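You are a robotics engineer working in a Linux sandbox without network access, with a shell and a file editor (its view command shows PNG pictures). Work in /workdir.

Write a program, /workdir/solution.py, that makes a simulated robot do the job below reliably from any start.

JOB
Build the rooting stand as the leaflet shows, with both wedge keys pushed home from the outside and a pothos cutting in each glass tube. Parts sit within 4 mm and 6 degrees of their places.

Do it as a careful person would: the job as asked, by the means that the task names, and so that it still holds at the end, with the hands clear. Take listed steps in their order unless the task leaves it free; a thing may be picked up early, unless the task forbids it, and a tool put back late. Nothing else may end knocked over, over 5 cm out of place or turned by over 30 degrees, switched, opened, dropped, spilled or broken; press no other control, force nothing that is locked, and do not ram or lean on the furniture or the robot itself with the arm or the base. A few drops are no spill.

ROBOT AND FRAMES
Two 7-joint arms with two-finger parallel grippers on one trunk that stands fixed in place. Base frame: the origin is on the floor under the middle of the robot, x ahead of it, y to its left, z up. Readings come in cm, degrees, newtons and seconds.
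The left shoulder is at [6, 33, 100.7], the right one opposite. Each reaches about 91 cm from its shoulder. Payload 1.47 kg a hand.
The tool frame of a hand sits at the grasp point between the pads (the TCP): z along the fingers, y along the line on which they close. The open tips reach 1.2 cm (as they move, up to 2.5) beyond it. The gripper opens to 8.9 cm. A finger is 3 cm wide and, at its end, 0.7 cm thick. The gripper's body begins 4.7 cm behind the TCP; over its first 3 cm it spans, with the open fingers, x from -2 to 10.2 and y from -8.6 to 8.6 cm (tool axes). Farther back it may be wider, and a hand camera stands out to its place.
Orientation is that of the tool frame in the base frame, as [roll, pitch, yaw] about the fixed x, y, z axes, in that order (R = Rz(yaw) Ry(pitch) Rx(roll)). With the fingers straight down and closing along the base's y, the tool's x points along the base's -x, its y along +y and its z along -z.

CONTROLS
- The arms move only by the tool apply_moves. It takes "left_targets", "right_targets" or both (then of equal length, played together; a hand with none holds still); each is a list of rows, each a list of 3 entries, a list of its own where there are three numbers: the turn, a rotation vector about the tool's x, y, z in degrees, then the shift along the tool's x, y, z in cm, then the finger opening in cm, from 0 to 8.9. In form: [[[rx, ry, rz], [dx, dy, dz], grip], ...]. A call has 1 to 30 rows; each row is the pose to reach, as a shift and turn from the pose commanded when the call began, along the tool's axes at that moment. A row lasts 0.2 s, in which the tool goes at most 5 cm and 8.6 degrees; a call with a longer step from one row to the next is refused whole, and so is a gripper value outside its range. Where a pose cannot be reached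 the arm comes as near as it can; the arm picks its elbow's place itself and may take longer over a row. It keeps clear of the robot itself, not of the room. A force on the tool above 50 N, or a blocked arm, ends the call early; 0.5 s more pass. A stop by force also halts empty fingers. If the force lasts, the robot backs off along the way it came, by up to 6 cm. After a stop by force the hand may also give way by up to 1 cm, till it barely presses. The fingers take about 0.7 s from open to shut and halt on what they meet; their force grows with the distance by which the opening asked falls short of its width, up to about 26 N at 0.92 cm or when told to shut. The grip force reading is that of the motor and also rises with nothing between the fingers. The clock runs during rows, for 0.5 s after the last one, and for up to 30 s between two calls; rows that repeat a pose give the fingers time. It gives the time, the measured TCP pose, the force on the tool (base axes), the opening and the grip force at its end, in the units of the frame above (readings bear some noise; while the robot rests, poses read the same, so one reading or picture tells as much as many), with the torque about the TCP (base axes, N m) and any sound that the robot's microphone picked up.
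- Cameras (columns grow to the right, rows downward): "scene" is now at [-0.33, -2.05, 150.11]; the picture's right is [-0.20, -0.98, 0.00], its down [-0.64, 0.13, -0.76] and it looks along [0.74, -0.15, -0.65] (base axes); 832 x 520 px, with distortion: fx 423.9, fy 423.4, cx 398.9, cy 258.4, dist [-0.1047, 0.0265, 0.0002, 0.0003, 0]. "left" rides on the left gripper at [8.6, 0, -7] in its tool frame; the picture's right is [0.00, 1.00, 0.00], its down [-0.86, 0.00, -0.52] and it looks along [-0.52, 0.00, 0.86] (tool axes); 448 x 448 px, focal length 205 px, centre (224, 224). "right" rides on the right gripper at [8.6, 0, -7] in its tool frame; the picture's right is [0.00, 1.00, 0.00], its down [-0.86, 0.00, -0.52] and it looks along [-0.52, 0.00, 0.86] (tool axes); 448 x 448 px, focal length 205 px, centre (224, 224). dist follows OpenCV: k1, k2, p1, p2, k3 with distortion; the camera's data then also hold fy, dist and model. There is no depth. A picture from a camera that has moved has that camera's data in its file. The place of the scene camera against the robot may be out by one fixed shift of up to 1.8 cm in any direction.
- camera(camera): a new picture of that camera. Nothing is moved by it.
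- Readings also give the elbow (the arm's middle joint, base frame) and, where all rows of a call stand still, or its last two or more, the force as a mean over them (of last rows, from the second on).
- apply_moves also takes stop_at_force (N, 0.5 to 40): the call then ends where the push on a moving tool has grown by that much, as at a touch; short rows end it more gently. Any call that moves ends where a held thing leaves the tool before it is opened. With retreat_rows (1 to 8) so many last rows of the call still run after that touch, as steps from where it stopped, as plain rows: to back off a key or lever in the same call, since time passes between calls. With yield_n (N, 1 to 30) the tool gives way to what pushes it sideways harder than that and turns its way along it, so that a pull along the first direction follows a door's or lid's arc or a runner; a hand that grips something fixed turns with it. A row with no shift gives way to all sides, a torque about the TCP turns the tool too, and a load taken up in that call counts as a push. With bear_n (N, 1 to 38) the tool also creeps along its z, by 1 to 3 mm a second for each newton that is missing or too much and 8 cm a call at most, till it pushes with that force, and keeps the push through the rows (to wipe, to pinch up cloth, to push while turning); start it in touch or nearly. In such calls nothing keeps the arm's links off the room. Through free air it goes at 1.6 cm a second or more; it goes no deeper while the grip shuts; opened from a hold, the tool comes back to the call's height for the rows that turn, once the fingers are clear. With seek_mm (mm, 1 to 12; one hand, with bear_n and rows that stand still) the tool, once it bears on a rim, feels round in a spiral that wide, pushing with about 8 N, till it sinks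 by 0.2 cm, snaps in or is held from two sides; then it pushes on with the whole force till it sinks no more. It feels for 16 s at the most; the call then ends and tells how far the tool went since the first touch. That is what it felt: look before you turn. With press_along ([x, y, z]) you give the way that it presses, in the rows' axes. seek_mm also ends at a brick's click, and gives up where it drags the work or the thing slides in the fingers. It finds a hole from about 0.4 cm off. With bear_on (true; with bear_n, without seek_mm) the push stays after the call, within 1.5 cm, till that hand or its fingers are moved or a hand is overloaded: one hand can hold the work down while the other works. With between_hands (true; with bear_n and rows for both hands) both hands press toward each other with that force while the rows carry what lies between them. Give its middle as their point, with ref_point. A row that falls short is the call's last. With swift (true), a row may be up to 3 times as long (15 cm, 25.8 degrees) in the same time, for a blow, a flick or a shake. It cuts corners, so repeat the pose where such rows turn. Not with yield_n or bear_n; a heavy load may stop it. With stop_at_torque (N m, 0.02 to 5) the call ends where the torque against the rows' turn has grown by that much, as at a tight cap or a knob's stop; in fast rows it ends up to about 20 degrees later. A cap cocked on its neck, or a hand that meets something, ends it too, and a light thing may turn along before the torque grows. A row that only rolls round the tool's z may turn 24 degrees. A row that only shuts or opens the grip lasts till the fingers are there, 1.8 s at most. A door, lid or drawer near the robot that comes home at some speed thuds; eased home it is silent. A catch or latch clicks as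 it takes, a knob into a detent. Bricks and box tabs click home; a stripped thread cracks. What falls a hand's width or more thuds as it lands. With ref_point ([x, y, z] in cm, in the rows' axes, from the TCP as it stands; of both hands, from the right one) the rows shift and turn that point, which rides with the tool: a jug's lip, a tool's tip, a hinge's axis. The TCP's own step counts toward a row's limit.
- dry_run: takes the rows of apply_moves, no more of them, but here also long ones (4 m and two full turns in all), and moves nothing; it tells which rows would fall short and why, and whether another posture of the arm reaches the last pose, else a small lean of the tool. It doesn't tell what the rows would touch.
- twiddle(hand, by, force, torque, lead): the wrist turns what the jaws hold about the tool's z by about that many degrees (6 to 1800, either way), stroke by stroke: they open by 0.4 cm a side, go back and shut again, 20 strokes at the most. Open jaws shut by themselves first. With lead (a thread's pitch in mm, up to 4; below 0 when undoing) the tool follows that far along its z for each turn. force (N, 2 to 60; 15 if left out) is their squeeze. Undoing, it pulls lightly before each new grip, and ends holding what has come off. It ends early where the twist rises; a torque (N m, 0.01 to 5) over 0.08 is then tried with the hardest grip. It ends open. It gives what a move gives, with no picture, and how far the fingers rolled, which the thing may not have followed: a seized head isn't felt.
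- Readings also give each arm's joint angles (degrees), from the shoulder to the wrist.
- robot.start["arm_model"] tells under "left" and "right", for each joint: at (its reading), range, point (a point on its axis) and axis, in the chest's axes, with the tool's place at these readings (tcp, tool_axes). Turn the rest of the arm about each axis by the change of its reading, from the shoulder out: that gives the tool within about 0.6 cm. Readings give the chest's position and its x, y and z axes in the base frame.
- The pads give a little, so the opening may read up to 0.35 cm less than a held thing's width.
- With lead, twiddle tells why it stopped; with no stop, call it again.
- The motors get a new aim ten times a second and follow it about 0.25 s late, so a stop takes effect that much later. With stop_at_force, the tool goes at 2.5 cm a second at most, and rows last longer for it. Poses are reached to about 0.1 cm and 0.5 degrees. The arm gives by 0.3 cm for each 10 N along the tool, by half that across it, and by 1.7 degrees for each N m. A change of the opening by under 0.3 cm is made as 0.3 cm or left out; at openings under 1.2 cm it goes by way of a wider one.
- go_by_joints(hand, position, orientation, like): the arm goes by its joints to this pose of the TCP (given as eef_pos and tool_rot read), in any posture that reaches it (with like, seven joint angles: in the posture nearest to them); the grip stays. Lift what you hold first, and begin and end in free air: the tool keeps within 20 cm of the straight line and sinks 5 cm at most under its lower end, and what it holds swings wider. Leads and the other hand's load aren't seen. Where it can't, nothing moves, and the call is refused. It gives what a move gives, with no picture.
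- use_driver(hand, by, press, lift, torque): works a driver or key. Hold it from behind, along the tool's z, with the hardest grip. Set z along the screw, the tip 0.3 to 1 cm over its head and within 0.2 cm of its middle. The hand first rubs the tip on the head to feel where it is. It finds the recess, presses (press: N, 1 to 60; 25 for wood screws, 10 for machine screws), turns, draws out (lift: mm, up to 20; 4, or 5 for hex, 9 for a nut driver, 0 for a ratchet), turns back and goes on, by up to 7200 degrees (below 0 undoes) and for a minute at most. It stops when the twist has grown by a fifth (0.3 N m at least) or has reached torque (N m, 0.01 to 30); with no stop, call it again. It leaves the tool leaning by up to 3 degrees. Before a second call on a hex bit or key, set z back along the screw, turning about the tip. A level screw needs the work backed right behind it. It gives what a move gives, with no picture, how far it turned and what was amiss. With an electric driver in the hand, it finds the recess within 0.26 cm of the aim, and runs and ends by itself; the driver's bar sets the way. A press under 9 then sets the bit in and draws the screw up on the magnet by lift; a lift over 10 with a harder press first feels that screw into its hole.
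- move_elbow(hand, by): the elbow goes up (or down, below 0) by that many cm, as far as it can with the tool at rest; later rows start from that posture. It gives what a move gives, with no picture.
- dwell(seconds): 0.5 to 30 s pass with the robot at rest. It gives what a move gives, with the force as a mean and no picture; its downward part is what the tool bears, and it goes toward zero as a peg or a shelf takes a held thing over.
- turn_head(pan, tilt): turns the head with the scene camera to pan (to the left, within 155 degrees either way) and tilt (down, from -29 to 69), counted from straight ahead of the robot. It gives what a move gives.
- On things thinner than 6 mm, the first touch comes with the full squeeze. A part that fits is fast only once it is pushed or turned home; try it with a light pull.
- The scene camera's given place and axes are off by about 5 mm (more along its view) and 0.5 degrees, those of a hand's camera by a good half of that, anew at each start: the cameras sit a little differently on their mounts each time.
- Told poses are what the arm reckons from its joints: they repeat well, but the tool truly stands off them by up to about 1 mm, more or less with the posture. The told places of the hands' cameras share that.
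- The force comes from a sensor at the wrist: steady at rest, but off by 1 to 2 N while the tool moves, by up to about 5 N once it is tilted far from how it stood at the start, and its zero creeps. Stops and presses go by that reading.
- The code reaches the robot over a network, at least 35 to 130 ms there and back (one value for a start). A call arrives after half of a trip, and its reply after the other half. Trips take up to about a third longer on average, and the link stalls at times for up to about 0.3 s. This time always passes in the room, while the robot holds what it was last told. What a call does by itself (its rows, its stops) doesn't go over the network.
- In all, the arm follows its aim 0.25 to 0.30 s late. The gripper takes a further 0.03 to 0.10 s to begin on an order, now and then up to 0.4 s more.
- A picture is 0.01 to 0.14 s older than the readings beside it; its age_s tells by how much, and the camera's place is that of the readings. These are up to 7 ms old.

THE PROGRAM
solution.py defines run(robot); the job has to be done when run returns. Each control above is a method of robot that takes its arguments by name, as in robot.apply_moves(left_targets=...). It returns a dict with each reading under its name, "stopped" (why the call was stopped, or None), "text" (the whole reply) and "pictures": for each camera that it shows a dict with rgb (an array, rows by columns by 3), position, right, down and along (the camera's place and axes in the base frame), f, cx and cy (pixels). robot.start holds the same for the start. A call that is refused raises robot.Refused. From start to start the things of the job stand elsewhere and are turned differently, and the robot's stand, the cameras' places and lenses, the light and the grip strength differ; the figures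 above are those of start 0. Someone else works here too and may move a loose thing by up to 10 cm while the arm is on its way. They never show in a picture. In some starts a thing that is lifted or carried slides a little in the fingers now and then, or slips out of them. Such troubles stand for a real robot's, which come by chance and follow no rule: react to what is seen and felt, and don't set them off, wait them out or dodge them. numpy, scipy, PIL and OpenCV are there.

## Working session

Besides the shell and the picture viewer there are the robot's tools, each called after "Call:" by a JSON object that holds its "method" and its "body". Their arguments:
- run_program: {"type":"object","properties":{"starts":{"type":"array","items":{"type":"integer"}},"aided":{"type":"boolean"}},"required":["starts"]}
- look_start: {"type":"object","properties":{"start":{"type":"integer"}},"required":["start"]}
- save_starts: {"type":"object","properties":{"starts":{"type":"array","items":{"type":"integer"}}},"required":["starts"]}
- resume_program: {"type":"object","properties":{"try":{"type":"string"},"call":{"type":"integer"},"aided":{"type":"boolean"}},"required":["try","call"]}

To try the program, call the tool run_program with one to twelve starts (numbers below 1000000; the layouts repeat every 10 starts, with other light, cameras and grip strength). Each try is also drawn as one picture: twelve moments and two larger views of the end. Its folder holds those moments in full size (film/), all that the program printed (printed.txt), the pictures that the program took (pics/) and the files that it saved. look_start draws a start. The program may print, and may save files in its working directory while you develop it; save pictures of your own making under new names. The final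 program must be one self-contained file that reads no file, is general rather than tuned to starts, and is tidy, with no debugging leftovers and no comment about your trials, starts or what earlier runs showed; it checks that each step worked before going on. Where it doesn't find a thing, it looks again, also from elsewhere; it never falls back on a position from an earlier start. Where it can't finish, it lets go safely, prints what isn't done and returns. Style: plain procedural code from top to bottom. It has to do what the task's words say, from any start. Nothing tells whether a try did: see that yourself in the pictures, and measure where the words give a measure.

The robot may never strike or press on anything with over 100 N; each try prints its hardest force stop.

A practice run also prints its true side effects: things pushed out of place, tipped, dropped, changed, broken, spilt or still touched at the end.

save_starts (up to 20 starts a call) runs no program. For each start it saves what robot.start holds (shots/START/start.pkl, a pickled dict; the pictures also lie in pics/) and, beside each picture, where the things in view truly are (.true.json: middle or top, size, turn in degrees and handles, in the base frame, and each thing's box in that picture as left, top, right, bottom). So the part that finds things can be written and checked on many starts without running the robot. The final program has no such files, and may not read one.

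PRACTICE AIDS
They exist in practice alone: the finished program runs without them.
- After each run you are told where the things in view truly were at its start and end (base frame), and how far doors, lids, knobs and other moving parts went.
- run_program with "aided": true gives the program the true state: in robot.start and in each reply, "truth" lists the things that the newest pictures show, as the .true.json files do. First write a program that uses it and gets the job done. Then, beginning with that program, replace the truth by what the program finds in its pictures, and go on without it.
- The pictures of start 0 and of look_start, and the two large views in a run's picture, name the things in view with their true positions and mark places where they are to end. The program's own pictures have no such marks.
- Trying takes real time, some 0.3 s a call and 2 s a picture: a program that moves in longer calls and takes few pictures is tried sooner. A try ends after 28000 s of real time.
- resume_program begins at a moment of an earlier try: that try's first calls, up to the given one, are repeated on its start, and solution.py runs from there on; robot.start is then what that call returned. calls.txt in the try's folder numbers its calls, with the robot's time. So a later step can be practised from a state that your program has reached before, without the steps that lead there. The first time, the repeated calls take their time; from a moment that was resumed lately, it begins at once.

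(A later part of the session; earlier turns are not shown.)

```bash
cd /workdir && cat src/f_handle.py
```

```text
# ---------------------------------------------------------------- ways to take the parts

# Heights on a part at which it can be taken when it lies, and its widths there.
SPOTS = {"upright": [(12.9, 2.56), (7.8, 3.56)], "tube": [(12.9, 2.66), (8.0, 2.66), (3.5, 2.66)], "cutting": [(1.2, 3.2)]}
SQUEEZE = {"tube": 1.8, "cutting": 2.5}     # what the fingers are told to shut to, where that is not fully


def fingers_at(point, azimuth, tilt, width, edge=-1.5):
    """The tool pose that has a point of the fingers' end at a place: their lower corner, or another by its x."""
    R = tool_axes(azimuth, tilt)
    return frame(np.asarray(point, float) - R @ (edge, 0, tip_reach(width)), R)


def drawn_back(T, by):
    return T @ frame((0, 0, -by))


def option(hand, T, width, gape, cost, back=7.0, rise=2.5, spin=0):
    """A way to take a thing: its width between the fingers, their opening before, and how far it is lifted.

    A round thing that is taken from one side counts as spun about its axis by so much from then on.
    """
    return dict(hand=hand, T=T, width=width, gape=gape, cost=cost, back=back, rise=rise, spin=flat(0, 0, 0, spin))


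def board_by_holes(name):
    """The corners of the fingers reach into two holes of a rail or the base, and pinch the wood between them."""
    T, top, options = pose(name), THINGS[name]["shape"]["high"][2], []
    T = T @ flat(0, 0, 0, 90 * np.sign(T[0, 1] + 1e-9))
    for hand, tilt, aside in product(HANDS, (45, 38, 31, 25, 20, 53, 60), (0, -4.8, 4.8)):
        depth = min(1.05, 1.15 * np.sin(np.radians(2 * tilt)))
        grasp = T @ fingers_at((-depth / np.tan(np.radians(2 * tilt)), aside, top - depth), 0, tilt, WEB)
        cost = 0.015 * abs(tilt - 45) + 0.2 * abs(aside) + 0.3 * (hand == "right")
        options.append(option(hand, grasp, WEB, 3.4, cost))
    return options


def upright_by_top(name):
    T = pose(name)
    return [option("left", T @ fingers_at((0, 0, UPRIGHT_TOP - 4.5), 90 * np.sign(T[0, 1]), tilt, 1.2, 0.0),
                   1.2, 3.0, 0.01 * tilt, back=8.5) for tilt in range(10, 70, 5)]


def key_by_head(name):
    """The fingers pinch the head's sides, best so that the tongue stays free; the camera may be over either end."""
    options = []
    for hand, side, lean, off in product(HANDS, (1, -1), (0, 7, 14, 21, 30, -12, -24, -36), (1.05, 0.2, -0.6)):
        height = 0.3 + 1.5 * abs(np.sin(np.radians(lean)))
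        point = (1.2 + off - (1.3 - height) * np.tan(np.radians(lean)), 0, height)
        grasp = pose(name) @ fingers_at(point, 90 + 90 * side, side * lean, 1.2, 0.0)
        options.append(option(hand, grasp, 1.2, 2.6, 0.01 * abs(lean) + 0.15 * (side < 0) + 0.3 * (1.05 - off)))
    return options


def round_by_side(name, z, width, tilts, rise):
    """The fingers' lower corner is beside the axis, at a height on the thing."""
    azimuth = 90 - 90 * np.sign(pose(name)[0, 0] + 1e-9)
    return [option("right", pose(name) @ fingers_at((0, 0, z), azimuth, tilt, width), width, width + 0.8,
                   0.01 * abs(tilt - tilts[0]), rise=rise) for tilt in tilts]


def over_table(T, width):
    """How far a hand that points down has to be drawn back for its finger tips to clear the table."""
    corners = apply(T, np.c_[rectangle(1.5, width / 2 + 1.1), np.full(4, tip_reach(width))])
    return max(0, (S["table"] + 0.2 - corners[:, 2].min()) / max(-T[2, 2], 0.1))


def across_lying(name):
    """The fingers come down across a long part that lies. Stood up again, it has the hand at its side."""
    options, level = [], on_table(name, pose(name))
    spots = SPOTS[name[:-2]] if level[2, 0] > 0.5 else [(11.5, 1.2), (8.0, 1.2)]    # else an upright lies on its edge
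    spins = [0] if "upright" in name else range(-50, 51, 10)
    for (z, width), tilt, spin, flip in product(spots, (60, 70, 80, 90, 105, 120), spins, (0, 180)):
        hold = fingers_at((0, 0, z), heading(-level[2]), tilt, width, 0.0) @ flat(0, 0, 0.7, flip)
        grasp = pose(name) @ flat(0, 0, 0, spin) @ hold
        back, cost = max(over_table(grasp, width), over_table(level @ hold, width)), 0.01 * (tilt - 60 + abs(spin))
        if back < (1.2 if "upright" in name else 0.55):
            options += [option(hand, drawn_back(grasp, back), width, width + 0.8, cost, spin=spin) for hand in HANDS]
    return options


def next_up(name):
    """The side of a thing that is to be up when it is next laid down. A toppled key is turned back step by step."""
    up = on_table(name, pose(name))[2, :3]
    return up if "key" not in name else UP if up[2] > -0.5 else np.array([-1.0, 0, 0])


def key_to_tip(name):
    """The fingers take a toppled key's head from above, or aslant so that they also clear the table once it is tipped."""
    up, new, options = on_table(name, pose(name))[2, :3], next_up(name), []
    axis, angle, points = unit(np.cross(up, new)), angle_between(up, new), THINGS[name]["shape"]["points"]
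    width = 2 - KEY_HEAD if abs(axis[0]) > 0.7 else 1.2
    for hand, share, flip in product(HANDS, (-0.3, 0, 0.36, 0.64), (0, 180)):
        fingers = -turn(axis * angle * share) @ up
        low, far = ((points @ side).min() + 0.2 + 1.5 * abs(np.sin(np.radians(angle * part)))
                    for side, part in ((up, share), (new, 1 - share)))
        far += (0.7 - 1.5 * share) * (share <= 0)
        tip = np.linalg.solve([up, new, axis], [low, far, axis[0] * (2 - width / 2)])
        grasp = frame(tip, np.c_[np.cross(axis, fingers), axis, fingers]) @ flat(0, 0, -tip_reach(width), flip)
        options.append(option(hand, pose(name) @ grasp, width, width + 1.0, 0.3 * abs(share)))
    return options


def ways_to_take(name):
    kind = name.rstrip(" 1234")
    if kind == "key":
        return key_to_tip(name) if toppled(name) else key_by_head(name)
    if kind not in SPOTS:
        return board_by_holes(name)
    if toppled(name):
        return across_lying(name)
    if kind == "tube":
        return round_by_side(name, TUBE_TOP - 2.0, 2.66, (50, 55, 60, 65, 45, 40), 3.4)
    return upright_by_top(name) if kind == "upright" else round_by_side(name, 0.15, 3.2, (55, 60, 65, 50, 45), STEM + 1)


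def best_option(name, goals, hands=HANDS):
    """The way to take a thing that keeps the hand clear and within reach, there and at the thing's later poses.

    The first of these is where it will be let go.
    """
    points, best, chosen = cloud(name), -np.inf, None
    hands = [hand for hand in hands if not held_by(hand) and abs(middle_of(name)[1] - SHOULDER[hand][1]) < 50]
    for way in sorted((way for way in ways_to_take(name) if way["hand"] in hands), key=lambda way: way["cost"]):
        if 1.2 - way["cost"] <= best:
            break
        hand, hold = way["hand"], inverse(pose(name) @ way["spin"]) @ way["T"]
        poses = [way["T"]] + [goal @ hold for goal in goals]
        lifted = shifted(way["T"], (max(T[2, 3] for T in goals + [pose(name)]) - pose(name)[2, 3] + 2) * UP)
        over = max(stretch(hand, T) for T in poses + [lifted, drawn_back(way["T"], way["back"])]) - ARM
        if over < 0.6 and all(abs(azimuth_of(T)) < 135 and T[2, 0] > -0.6 for T in poses):
            for T in poses[:2]:
                back = drawn_back(T, way["back"])
                poses += [drawn_back(T, 3), back] + [raised(hand, back, back[2, 3] + z) for z in (3, 6, 9)]
            gap = min([hand_gap(T, way["gape"], points) for T in poses]
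                      + [hand_gap(shifted(way["T"], z * UP), way["width"], points) for z in (3, 6, 9)])
            worth = min(gap, 1.2) - way["cost"] - max(0, over + 1) / 2
            if gap > 0.05 and worth > best:
                best, chosen = worth, way
    if chosen: dbg('   option', name, chosen['hand'], 'az %.0f tilt %.0f worth %.2f cost %.2f' % (azimuth_of(chosen['T']), np.degrees(np.arcsin(chosen['T'][2, 0])), best, chosen['cost']))  # DEBUG
    return chosen


# ---------------------------------------------------------------- taking and carrying

def approach(name, goals, hands=HANDS):
    """Brings the open fingers round a thing, looking on the way whether all is still where it was."""
    for _ in range(5):
        way = best_option(name, goals(), hands)
        if way is None:
            raise Trouble(f"the {name} cannot be reached")
        hand, hold = way["hand"], inverse(pose(name)) @ way["T"]
        park(other(hand))
        go(hand, drawn_back(way["T"], way["back"]), way["gape"])
        views = [picture(hand)]
        if leans_anew(name, views):
            continue
        if not still_there(name, views):
            find_again(root(name))
        elif all_in_place(views):
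            T = pose(name) @ hold
            if not move(hand, drawn_back(T, 4), T, stop_at_force=5) and still_there(name, [picture(hand)]):
                if np.linalg.norm((pose(name) @ hold - tool_pose(hand))[:3, 3]) < 0.4:
                    return way, hold
            move(hand, drawn_back(T, way["back"]))
    raise Trouble(f"the fingers could not be brought to the {name}")


def take(name, goals, hands=HANDS):
    """Grips a thing, lifts it and sees that it has come along."""
    thing = THINGS[name]
    if thing["hand"]:
        return
    way, hold = approach(name, goals, hands)
    hand, origin, hold = way["hand"], pose(name) @ way["spin"], inverse(way["spin"]) @ hold
    error = inverse(origin @ hold) @ tool_pose(hand)
    if abs(grip(hand, SQUEEZE.get(name[:-2], 0)) - way["width"] + 0.05) > 0.3:
        grip(hand, way["gape"])
        move(hand, drawn_back(S["aim"][hand], way["back"]))
        lose(name)
        raise Trouble(f"the {name} is not between the fingers")
    error = frame(error[:3, 3] * (1, 0, 1), turn(turn_of(error[:3, :3]) * (0, 1, 0)))
    lift = way["rise"] * (UP if toppled(name) else origin[:3, 2])
    thing.update(origin=(thing["on"], origin, lift), hand=hand, on=None, T=inverse(hold @ error), way=way,
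                 pivot=apply(hold, (-0.5, 0, tip_reach(way["width"]) - 1)))
    bring(name, shifted(pose(name), lift), step=1.0)
    score = measure_held(name, picture(hand))
    if pose(name)[2, 3] < origin[2, 3] + lift[2] - 0.45:
        lower_back(name)
        raise Trouble(f"the {name} slid in the fingers and was put back")
    if score > 0.6:
        # The fingers centre what they hold, so what seems to be left over is an error in the camera's place.
        across = 0.7 * apply(thing["T"], thing["pivot"])[1] * np.array([0, -1, 0])
        S["camera"][hand], thing["T"] = shifted(S["camera"][hand], across), shifted(thing["T"], across)
        dbg('   across', hand, _f(across))  # DEBUG


def tool_for(name, goal):
    return goal @ inverse(THINGS[name]["T"])


def bring(name, *goals, **options):
    """Moves a held thing through poses of its own. Gives the reason if it was stopped."""
    thing = THINGS[name]
    stopped = move(thing["hand"], *[tool_for(name, goal) for goal in goals], **options)
    if opening(thing["hand"]) < thing["way"]["width"] - 0.45 or "left the tool" in (stopped or ""):
        let_go(name)
        lose(name)
        raise Trouble(f"the {name} slipped out of the fingers")
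    return stopped


def carry(name, goal, ahead=0.0):
    """Takes the held thing to a pose, at the least height that clears everything.

    With ahead, it stays low till it is so far in front of its goal, and only rises there. If the arm is stopped on
    the way, it goes high over everything instead, in a new posture.
    """
    hand, points = THINGS[name]["hand"], cloud()
    start, front = S["aim"][hand] @ THINGS[name]["T"], shifted(goal, (-ahead, 0, 0))
    lowest = max(start[2, 3], S["table"] + 3.8, 0 if ahead else goal[2, 3])
    for level in np.arange(lowest, max(lowest + 1, S["table"] + 30), 1.0):
        high = max(level, goal[2, 3])
        stops = [(start, level)] + [(front, level), (front, high)] * bool(ahead) + [(goal, high)]
        stops = [shifted(T, (z - T[2, 3]) * UP) for T, z in stops]
        if all(hand_gap(T, opening(hand), points) > 0.9 and load_gap(T, name, points) > (1.0 if ahead else 1.3)
               for T in through([tool_for(name, stop) for stop in stops], 1.5)[1:-1]):
            break
    if bring(name, *stops, goal, step=2.0):
        move(hand, raised(hand, S["aim"][hand], ceiling() + 22))
        travel(hand, raised(hand, tool_for(name, goal), ceiling() + 22))
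        if bring(name, goal, step=2.0):
            raise Trouble(f"the {name} could not be carried to its place")


def measure_held(name, view):
    """Finds how a held thing lies between the fingers: it may have slid down along the pads or turned on them.

    An upright shows only its edge to the camera of the hand that holds it, so the other hand looks as well.
    """
    thing, trials = THINGS[name], []
    views = [view] + [picture(other(thing["hand"])) for _ in range(name.startswith("upright"))]
    before, across = thing["T"], abs(thing["T"][1, :3]) > 0.7
    down = -tool_pose(thing["hand"])[2, :3]
    for slide, swing in [(0, 0.15)] + [(slide, 2.0) for slide in np.arange(0, 3.1, 0.5)]:
        thing["T"] = shifted(before, slide * down)
        fit(views, {name: np.r_[np.where(across, 0.06, 0.2), np.where(across, swing, 0.15)]}, (4, 3, 2, 1.5))
        trials.append((match(name) - (0.05 + 3 / (thing["count"] + 5)) * (swing > 1) - 0.02 * (slide > 0), thing["T"]))
    score, thing["T"] = max(trials, key=lambda trial: trial[0])
    d = inverse(before) @ thing["T"]; dbg('   held', name, _f([t[0] for t in trials]), thing['count'], _f(apply(d, thing['pivot']) - thing['pivot']), _f(turn_of(d[:3, :3])))  # DEBUG
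    return score


def let_go(name, on=None):
    """Opens the fingers and draws them back the way they came."""
    thing = THINGS[name]
    hand, way = thing["hand"], thing["way"]
    thing.update(T=pose(name), hand=None, on=on, pivot=(0, 0, 0))
    grip(hand, way["gape"])
    move(hand, drawn_back(S["aim"][hand], way["back"]), step=1.5)


def lower_back(name):
    """Lowers the held thing to where it was taken from and lets go."""
    on, origin, _ = THINGS[name]["origin"]
    bring(name, shifted(origin, -0.1 * UP), step=0.15, stop_at_force=2.5)
    let_go(name, on)
    put(name, origin)


def put_back():
    """Returns whatever the hands hold to where it was taken from."""
    for name in filter(None, map(held_by, HANDS)):
        thing = THINGS[name]
        carry(name, shifted(*thing["origin"][1:]))
        measure_held(name, picture(thing["hand"]))
        lower_back(name)


def give_up():
    """Lowers whatever the hands still hold till it rests on something, and lets go."""
    for name in filter(None, map(held_by, HANDS)):
        height = apply(pose(name), THINGS[name]["shape"]["points"])[:, 2].min() - S["table"]
        bring(name, shifted(pose(name), -height * UP), step=0.4, stop_at_force=2.5)
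        let_go(name)


def set_down(name, place):
    """Carries the held thing to a free place on the table and leaves it there."""
    hand = THINGS[name]["hand"]
    for _ in range(3):
        goal = place()
        carry(name, shifted(goal, 3.8 * UP))
        view = picture(hand)
        measure_held(name, view)
        if all_in_place([view]):
            bring(name, shifted(goal, 0.6 * UP), step=0.4, stop_at_force=4)
            bring(name, shifted(goal, -0.1 * UP), step=0.15, stop_at_force=2.5)
            if pose(name)[2, 3] < goal[2, 3] + 0.5:
                break
    else:
        raise Trouble(f"the {name} could not be set down")
    let_go(name)
    put(name, on_table(name, pose(name)))
    if not still_there(name, [picture(hand)]):
        find_again(name)


# ---------------------------------------------------------------- making room

def free_place(name, near, pull, turns=None, least=0.25):
    """The roomiest pose for a thing on the table, not behind or right of the base, drawn towards a point; or None."""
    taken = np.any([footprint(n, 0.1) for n in roots() if n != name], 0)
    to_things, to_edge = (cv2.distanceTransform(np.uint8(m), cv2.DIST_L2, 5) / 4 for m in (~taken, S["bare"]))
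    (x, y), best, place = pose("base")[:2, 3], -np.inf, None
    for R in turns or [turn((yaw + 90 * np.sign(pose(name)[1, 0] + 1e-9)) * UP) for yaw in range(-12, 13, 3)]:
        outside = beyond(name, frame(R=R), KERNEL)
        body, fingers = np.uint8(outside < 0), np.uint8(outside < (0.4 if "rail" in name else 1.3))
        room = np.minimum(cv2.erode(to_things, fingers), cv2.erode(to_edge, body, borderValue=0))
        merit = np.minimum(room, 2.0) - pull * np.linalg.norm(GRID - near, axis=-1)
        merit[(room < least) | (GRID[..., 0] > min(x, 68)) | (GRID[..., 1] < y - 10)] = -np.inf
        cell = np.unravel_index(merit.argmax(), merit.shape)
        if merit[cell] > best:
            best, place = merit[cell], on_table(name, frame((*GRID[cell], 0), R))
    return place


def shift_aside(name, near, pull, turns=None):
    """Moves a thing to a free place on the table."""
    def place():
        T = free_place(name, near, pull, turns)
        if T is None:
            raise Trouble(f"there is no room on the table for the {name}")
        return T

    take(name, lambda: [place()])
    set_down(name, place)


def lay_out(name, wanted):
    """Moves a thing to open table, turned as near to a wanted heading as the hand can manage.

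    A toppled key is tipped back on the way, if that can be done. What stays toppled gets its top to the left, where there is room for the hand.
    """
    near = pose("base")[:2, 3] - (14, 0)
    for up, off in product((next_up(name), None), sorted(range(-150, 181, 30), key=abs)):
        R = on_table(name, pose(name), up)[:3, :3]
        swing = wanted - heading(R[:, 0]) if R[2, 2] > 0.7 else 90 - heading(R[:, 2] - 0.1 * R[:, 0])
        turns = [turn((swing + off) * UP) @ R]
        place = free_place(name, near, 0.3, turns)
        if place is not None and best_option(name, [place]):
            return shift_aside(name, near, 0.3, turns)
    raise Trouble(f"the {name} cannot be reached")


def fetch(name, goals, hands=HANDS):
    """Takes a part in a way that suits its seat. If it lies badly for that, it is first laid out on open table."""
    for _ in range(5):
        if name not in roots() or not ("key" in name and toppled(name)) and best_option(name, goals(), hands):
            break
        lay_out(name, heading(goals()[0][:3, 0]))
    take(name, goals, hands)


def slide_base_back():
    """Takes the base, just clear of the table, back to where it first stood."""
    home = S["homes"].pop()
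    way, hold = approach("base", lambda: [home])
    hand = way["hand"]
    if abs(grip(hand, 0) - WEB) < 0.3:
        move(hand, shifted(S["aim"][hand], 0.5 * UP), shifted(home @ hold, 0.5 * UP), step=0.4, stop_at_force=18)
        put("base", on_table("base", tool_pose(hand) @ inverse(hold)))
        move(hand, pose("base") @ hold, step=0.15)
    grip(hand, way["gape"])
    move(hand, drawn_back(S["aim"][hand], way["back"]), step=1.5)
    if not still_there("base", [picture(hand)]):
        find_again("base")


def next_move():
    """The first of the fewest moves of things on the table that end with the long rail in front of the base."""
    y = pose("base")[1, 3]
    back, front, last = ("wide rail", (100, y), 2.0), ("wide rail", (0, y), 2.0), ("long rail", (54, y + 2), 0.03)
    keys = [(f"key {k}", (54, 42), 0.3) for k in (1, 2)]
    before = {name: pose(name) for name in roots()}
    for plan in ([last], [back, last], [front, last], keys + [last], keys + [back, last], keys + [front, last]):
        moves = []
        for name, near, pull in plan:
            place = free_place(name, near, pull, least=0.35)
            if place is not None and np.linalg.norm(place[:3, 3] - pose(name)[:3, 3]) > 2:
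                moves.append((name, near, pull))
                put(name, place)
        for name, T in before.items():
            put(name, T)
        if last in moves:
            return moves[0]
    raise Trouble("there is no room to bring the long rail within reach")


def bring_near(name):
    """Makes room in front of the base and lays the long rail there: behind the stand it would be out of reach."""
    put_back()
    for _ in range(8):
        upper = [n for n in roots() if n != name and not THINGS[n]["lost"] and perched(n)]
        if upper:
            shift_aside(upper[0], pose(upper[0])[:2, 3], 0.3)
        elif perched(name) or pose(name)[0, 3] > pose("base")[0, 3]:
            shift_aside(*next_move())
        else:
            return
    raise Trouble(f"the {name} could not be brought within reach")
```

```bash
cd /workdir && cat src/g_job.py src/z_debug.py
```

```text
# ---------------------------------------------------------------- fitting the parts

FOOT = BASE_TOP - TENON     # the height of an upright's foot over the base's
DECK = FOOT + LONG_STEP + RAIL
TUBE_FOOT = 0.8
AHEAD = 11.0                # small parts are carried low, and raised so far in front of the stand
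TAPS = [(0, 0), (-1, 0), (1, 0), (0, 1), (0, -1), (-1, 1), (1, -1), (-1, -1), (1, 1), (-2, 0), (2, 0), (0, 2), (0, -2)]


def seat(name, up=0.0):
    """A part's pose in the stand, raised by so much, and turned end for end if that is nearer to how it is now.

    Of a part that lies, the side that is now up, where the hand will be, is to face the robot.
    """
    T, now = pose("base") @ shifted(THINGS[name]["seat"], up * UP), pose(name)
    suits = (T[:3, 0] + UP) @ now[:3, 0] - 3 * T[0, 1] * now[2, 1] * toppled(name)
    return T if suits > 0 else T @ flat(0, 0, 0, 180)


def in_seat(name):
    return THINGS[name]["on"] == "base" and np.linalg.norm(pose(name)[:3, 3] - seat(name)[:3, 3]) < 0.4


def present(name, place, ahead=0.0):
    """Carries the held part to a place by the stand, and looks at both from there."""
    for _ in range(3):
        carry(name, place(), ahead * (pose(name)[2, 3] < place()[2, 3] - 3))
        view = picture(THINGS[name]["hand"])
        if still_there("base", [view]):
            measure_held(name, view)
            return
        find_again("base")
    raise Trouble("the stand does not show where it should")


def feel_in(name, goal, entries, spread=0.08, push=5.0, short=0.0):
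    """Lowers the held part into its seat. Where it lands on the rim of an opening, it tries a little to the side."""
    for height in entries:
        for tap in TAPS:
            aside = shifted(goal, spread * np.r_[tap, 0])
            bring(name, shifted(aside, (height + 0.4) * UP), step=0.4, stop_at_force=4)
            bring(name, shifted(aside, (height - 0.55) * UP), step=0.12, stop_at_force=2.5)
            dbg('      tap', name, height, tap, _f(pose(name)[:3, 3] - goal[:3, 3]), _f(turn_of(pose(name)[:3, :3] @ goal[:3, :3].T)))  # DEBUG
            if pose(name)[2, 3] < goal[2, 3] + height - 0.35:
                goal = aside
                break
        else:
            raise Trouble(f"the {name} does not go in")
    bring(name, shifted(goal, (short + 0.5) * UP), step=0.4, stop_at_force=push)
    landed = bring(name, shifted(goal, (short or -0.9) * UP), step=0.1, stop_at_force=push)
    dbg('      end', name, _f(pose(name)[:3, 3] - goal[:3, 3]), _f(turn_of(pose(name)[:3, :3] @ goal[:3, :3].T)))  # DEBUG
    if pose(name)[2, 3] > goal[2, 3] + short + 0.45 or not (landed or short):
        raise Trouble(f"the {name} does not come to rest in its seat")


def sits(name, local, views):
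    """Tells whether a part shows in its seat, given in the base's frame. If it shows higher up, it gets that pose."""
    thing, trials = THINGS[name], []
    thing.update(on="base", T=pose("base") @ local)
    if not still_there("base", views):
        return False
    goal = pose(name)
    for height in (0, 0.8, 1.6, 2.4):
        put(name, shifted(goal, height * UP))
        fit(views, {name: SEATED * (2, 2, 2, 1, 1, 1)})
        trials.append((match(name) - 0.05 * (height > 0), pose(name)))
    score, T = max(trials, key=lambda trial: trial[0])
    dbg('   sits', name, _f([t[0] for t in trials]), _f(T[:3, 3] - goal[:3, 3]))  # DEBUG
    high = T[2, 3] > goal[2, 3] + 0.4
    thing.update(lost=score < FOUND, T=T if high else goal)
    return score >= FOUND and not high


def insert(name, entries, **how):
    """Puts the held part into its seat and sees that it sits there, if need be from other places too."""
    thing, goal = THINGS[name], seat(name)
    hand, local = thing["hand"], inverse(pose("base")) @ goal
    try:
        feel_in(name, goal, entries, **how)
        let_go(name, "base")
    except Trouble:
        if thing["hand"]:
            raise
    for azimuth in (None, 0, 35):
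        if azimuth is not None:
            top = apply(pose("base") @ local, thing["shape"]["level"] * UP)
            go(hand, viewpoint(hand, top, 24, azimuth * (1 if hand == "right" else -1), 65))
        if sits(name, local, [picture(hand)]):
            return
    if thing["lost"]:
        lose(name)
    raise Trouble(f"the {name} does not sit in its place")


def fit_upright(name):
    fetch(name, lambda: [seat(name), seat(name, 3)])
    present(name, lambda: seat(name, TENON + 1.3))
    insert(name, [TENON])


def fit_rail(name):
    step = THINGS[name]["seat"][2, 3] - FOOT
    over = UPRIGHT_TOP + 1.0 - step
    fetch(name, lambda: [seat(name), seat(name, over)])
    present(name, lambda: shifted(seat(name, over), (-7, 0, 0)))
    bring(name, seat(name, over))
    insert(name, [z - step for z in (UPRIGHT_TOP, LONG_STEP) if z > step + 1])


def upright_at(side):
    return max(("upright 1", "upright 2"), key=lambda name: side * pose(name)[1, 3])


def key_seat(side, out=0.0, up=0.0):
    """A key's pose in the upright on one side, drawn out and raised by so much."""
    hole = apply(pose(upright_at(side)), (0, 0, LONG_STEP + RAIL))
    return frame(hole, pose("base")[:3, :3]) @ flat(side * (0.6 - KEY_HEAD + out), 0, up, 90 - 90 * side)


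def look_at_upright(side, views):
    if not still_there("base", views):
        raise Trouble("the stand does not show where it should")
    fit(views, {upright_at(side): SEATED})


def start_key(name, side):
    """Lays the key on the long rail, outside the upright, and slides its tongue halfway into the hole."""
    hand = HANDS[side < 0]
    THINGS[name]["slots"] = [("base", inverse(pose("base")) @ key_seat(side, out)) for out in np.arange(0, 2.2, 0.35)]
    fetch(name, lambda: [key_seat(side), key_seat(side, 4.5, 1.2)], [hand])
    present(name, lambda: key_seat(side, 4.5, 1.2), AHEAD)
    bring(name, key_seat(side, 2.9, 1.2), key_seat(side, 2.9, 0.7))
    look_at_upright(side, [picture(hand)])
    bring(name, key_seat(side, 2.9, -0.5), step=0.08, stop_at_force=1.5)
    up = (inverse(key_seat(side)) @ pose(name))[2, 3] + 0.1
    dbg('      touch', name, _f((inverse(key_seat(side)) @ pose(name))[:3, 3]))  # DEBUG
    for aside in (0, 0.09, -0.09, 0.18, -0.18):
        start, end = (key_seat(side, out, up) @ frame((0, aside, 0)) for out in (2.9, 1.1))
        bring(name, shifted(start, 0.3 * UP), start, step=0.3)
        before = force(hand)
        stopped = bring(name, end, step=0.15, stop_at_force=2)
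        dbg('      end', name, aside, _f((inverse(key_seat(side)) @ pose(name))[:3, 3]), _f(force(hand) - before))  # DEBUG
        if not stopped and (force(hand) - before) @ end[:3, 0] < 0.9:
            let_go(name, "base")
            return
        bring(name, start, step=0.5)
    raise Trouble(f"the {name} does not go into its hole")


def key_gap(name, side, views):
    """How far the key's head stands off its upright."""
    trials = []
    for out in np.arange(0, 3.0, 0.4):
        put(name, key_seat(side, out))
        fit(views, {name: np.array([0.3, 0.08, 0.02, 0.1, 0.1, 2.0])})
        trials.append((match(name), pose(name)))
    score, T = max(trials, key=lambda trial: trial[0])
    put(name, T)
    dbg('      gap', name, _f([t[0] for t in trials]), THINGS[name]['count'], _f((inverse(key_seat(side)) @ T)[:3, 3]))  # DEBUG
    if score < FOUND:
        lose(name)
        raise Trouble(f"the {name} does not show on the rail")
    return max(0.0, (inverse(key_seat(side)) @ T)[0, 3])


def press_key(name, side):
    """Pinches the key's head and the upright together, which drives the wedge home without pushing the stand."""
    hand, home = HANDS[side < 0], 1.2 + 2 - KEY_HEAD

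    def pinch():
        point = apply(key_seat(side), (2 - home / 2, 0.75 * side, 0.9))
        return fingers_at(point, along(pose("base"), -90) + 90, 15, home)

    park(other(hand))
    go(hand, drawn_back(pinch(), 5), 6.0)
    views = [picture(hand)]
    look_at_upright(side, views)
    out = key_gap(name, side, views)
    if out < 0.12:
        return
    grip(hand, home + 2 * out + 0.8)
    move(hand, pinch(), stop_at_force=4)
    grip(hand, home + out + 0.3)
    width = grip(hand, 0)
    grip(hand, width + 0.9)
    move(hand, drawn_back(S["aim"][hand], 5))
    views = [picture(hand)]
    look_at_upright(side, views)
    if key_gap(name, side, views) > 0.3 or abs(width - home) > 0.3:
        raise Trouble(f"the {name} is not home")


def fit_key(name):
    if THINGS[name]["on"] != "base":
        start_key(name, THINGS[name]["side"])
    press_key(name, THINGS[name]["side"])


def fit_tube(name):
    """The tube is let go a little above its seat where the fingers would otherwise meet the rail or a key."""
    fetch(name, lambda: [seat(name, 1.6), seat(name, DECK + 0.7)])
    present(name, lambda: seat(name, DECK + 1.2 - TUBE_FOOT), AHEAD)
    corner = apply(tool_for(name, seat(name)), (-1.5, 0, tip_reach(2.66)))[2] - pose("base")[2, 3] - DECK
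    short = max(0.0, (0.8 if abs(THINGS[name]["seat"][0, 3]) > 5 else 0.25) - corner)
    insert(name, [z - TUBE_FOOT - 0.5 for z in (DECK, FOOT + WIDE_STEP + RAIL)], short=short)


def fit_cutting(name):
    fetch(name, lambda: [seat(name), seat(name, STEM + 1.5)])
    present(name, lambda: seat(name, STEM + 1.2), AHEAD)
    insert(name, [STEM, PLUG], spread=0.15, push=2.5)


# ---------------------------------------------------------------- the job

def attempt(step, name):
    """Runs a step. After trouble it looks for what is lost and tries again; after more, from the beginning."""
    for count in range(6):
        try:
            if base_is_off():
                slide_base_back()
            if count in (2, 4):
                put_back()
                for hand in HANDS:
                    all_in_place(overview(hand))
            for lost in [n for n in roots() if THINGS[n]["lost"]]:
                look_for(lost)
            if THINGS[name]["lost"] and name in roots():
                raise Trouble(f"the {name} was not found")
            if step is fit_key or not in_seat(name):
                step(name)
            return
        except (Trouble, S["robot"].Refused) as trouble:
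            print(f"Try {count + 1}: {trouble}")
            dbg('TROUBLE', trouble)  # DEBUG
    raise Trouble(f"the {name} is not in its place")


def in_order(kind, count, key):
    return sorted((f"{kind} {k + 1}" for k in range(count)), key=lambda name: pose(name)[key])


def steps():
    """Gives every part its seat. The result is the steps of the job, in the leaflet's order.

    The keys are looked at once more after the tubes, whose fitting may have nudged them.
    """
    uprights, keys, rails = in_order("upright", 2, (1, 3)), in_order("key", 2, (1, 0)), ["wide rail", "long rail"]
    tubes, cuttings = in_order("tube", 4, (0, 3)), in_order("cutting", 4, (0, 3))
    seats = ([flat(x, 0, FOOT, 0) for x in (-SLOT, SLOT)] + [flat(0, 0, FOOT + z, 0) for z in (WIDE_STEP, LONG_STEP)]
             + [flat(x, 0, z, 90) for z in (TUBE_FOOT, TUBE_FOOT + TUBE_TOP) for x in HOLES[::-1]])
    for name, local in zip(uprights + rails + tubes + cuttings, seats):
        THINGS[name].update(seat=local, slots=THINGS[name]["slots"] + [("base", local)])
    for name, side in zip(keys, (-1, 1)):
        THINGS[name]["side"] = side
    order = [(bring_near, rails[1:]), (fit_upright, uprights), (fit_rail, rails), (fit_key, keys),
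             (fit_tube, tubes), (fit_key, keys[::-1]), (fit_cutting, cuttings)]
    return [(step, name) for step, names in order for name in names]


def stand_clear():
    """Puts back what is still held and takes the hands away."""
    for action in (put_back, give_up, lambda: park("left"), lambda: park("right")):
        try:
            action()
        except (Trouble, S["robot"].Refused) as trouble:
            print(f"While standing clear: {trouble}")


def run(robot):
    begin(robot)
    left_to_do = None
    try:
        survey()
        left_to_do = steps()
        while left_to_do:
            attempt(*left_to_do[0])
            left_to_do.pop(0)
        print("The rooting stand is built.")
    except (Trouble, robot.Refused) as trouble:
        parts = dict.fromkeys(name for _, name in left_to_do) if left_to_do else ["all parts"]
        print(f"Stopped: {trouble}. Not done: {', '.join(parts)}.")
    stand_clear()


# ---- DEBUG ONLY
import pickle, traceback
LOG = []
_DBG = open('dbg.txt', 'w')
def dbg(*a): print(*a, file=_DBG, flush=True)
_picture, _move, _travel, _grip = picture, move, travel, grip
def _now(): return '%6.1f' % S['last']['time']
class _Spy:
    def __init__(self, robot): self._r = robot; self.n = 0; self.reply = None
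    def __getattr__(self, k):
        a = getattr(self._r, k)
        if k in ('start', 'Refused') or not callable(a): return a
        def call(*p, **kw):
            self.n += 1; self.reply = a(*p, **kw); return self.reply
        return call
def _tag(): return '#%d %s' % (S['robot'].n, _now())
def picture(camera):
    v = _picture(camera); reply = S['robot'].reply
    LOG.append(dict(name='%03d' % len(LOG), cam=camera, pic=reply['pictures'][camera], truth=reply.get('truth'), read={k: x for k, x in S['last'].items() if k not in ('pictures', 'truth')},
                    things={n: {k: x for k, x in t.items() if k != 'shape'} for n, t in THINGS.items()}, mount={c: m.copy() for c, m in S['mount'].items()}, camera=S['camera'], table=S['table'], call=S['robot'].n,
                    state=__import__("copy").deepcopy({k: x for k, x in S.items() if k not in ("robot", "last", "surveyed")})))
    v['name'] = LOG[-1]['name']
    dbg(_tag(), 'pic', camera, LOG[-1]['name'])
    return v
def _sound():
    return [l for l in S['last']['text'].split('\n') if not l.startswith(('time', 'left_', 'right_', 'chest', 'head', 'truth', 'left joints', 'right joints')) and 'joints allow' not in l and l.strip()] or ''
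def _f(a, n=2): return '[' + ' '.join(('%.*f' % (n, x)) for x in a) + ']'
def _report(kind, hand, goal, r):
    e = tool_pose(hand); L = S['last']
    dbg(_tag(), kind, hand[0], _f(goal[:3, 3]), 'e', _f(e[:3, 3] - goal[:3, 3]), _f(turn_of(e[:3, :3] @ goal[:3, :3].T), 1), 'F', _f(L[hand + '_ft_force'], 1), _f(L[hand + '_ft_torque']), 'w', L[hand + '_grip_width'], _f(L[hand + '_joint angles'], 0) if kind == 'travel' or r else '', 'elb', int(L[hand + '_elbow'][2]), r or '', _sound() if not r else '')
    return r
def move(hand, *goals, **k): return _report('move', hand, goals[-1], _move(hand, *goals, **k))
def travel(hand, goal): return _report('travel', hand, goal, _travel(hand, goal))
def grip(hand, width):
    r = _grip(hand, width); dbg(_tag(), 'grip', hand[0], round(width, 2), '->', r, S['last'][hand + '_finger_force'], _f(S['last'][hand + '_ft_force'], 1), _sound()); return r
_run = run
def run(robot):
    np.set_printoptions(suppress=True, linewidth=200)
    try: _run(_Spy(robot))
    except BaseException: dbg(traceback.format_exc()); print(traceback.format_exc()[-600:])
    finally: pickle.dump(LOG, open('log.pkl', 'wb'))
def resume(robot, run, k):
    l = pickle.load(open(f'/workdir/runs/{run}/log.pkl', 'rb'))[k]
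    S.clear(); THINGS.clear(); S.update(l['state']); S.update(robot=robot, last=robot.start, mount=l['mount'])
    if 'arm_model' not in robot.start: robot.start.update({k: v for k, v in pickle.load(open('/workdir/shots/0/start.pkl', 'rb')).items() if k not in robot.start})
    for k2, v in l['read'].items(): robot.start.setdefault(k2, v)
    S['aim'] = {h: tool_pose(h) for h in HANDS}; S['grip'] = dict(S['grip'])
    for n, t in l['things'].items(): add(n, t['T']).update(t)
```

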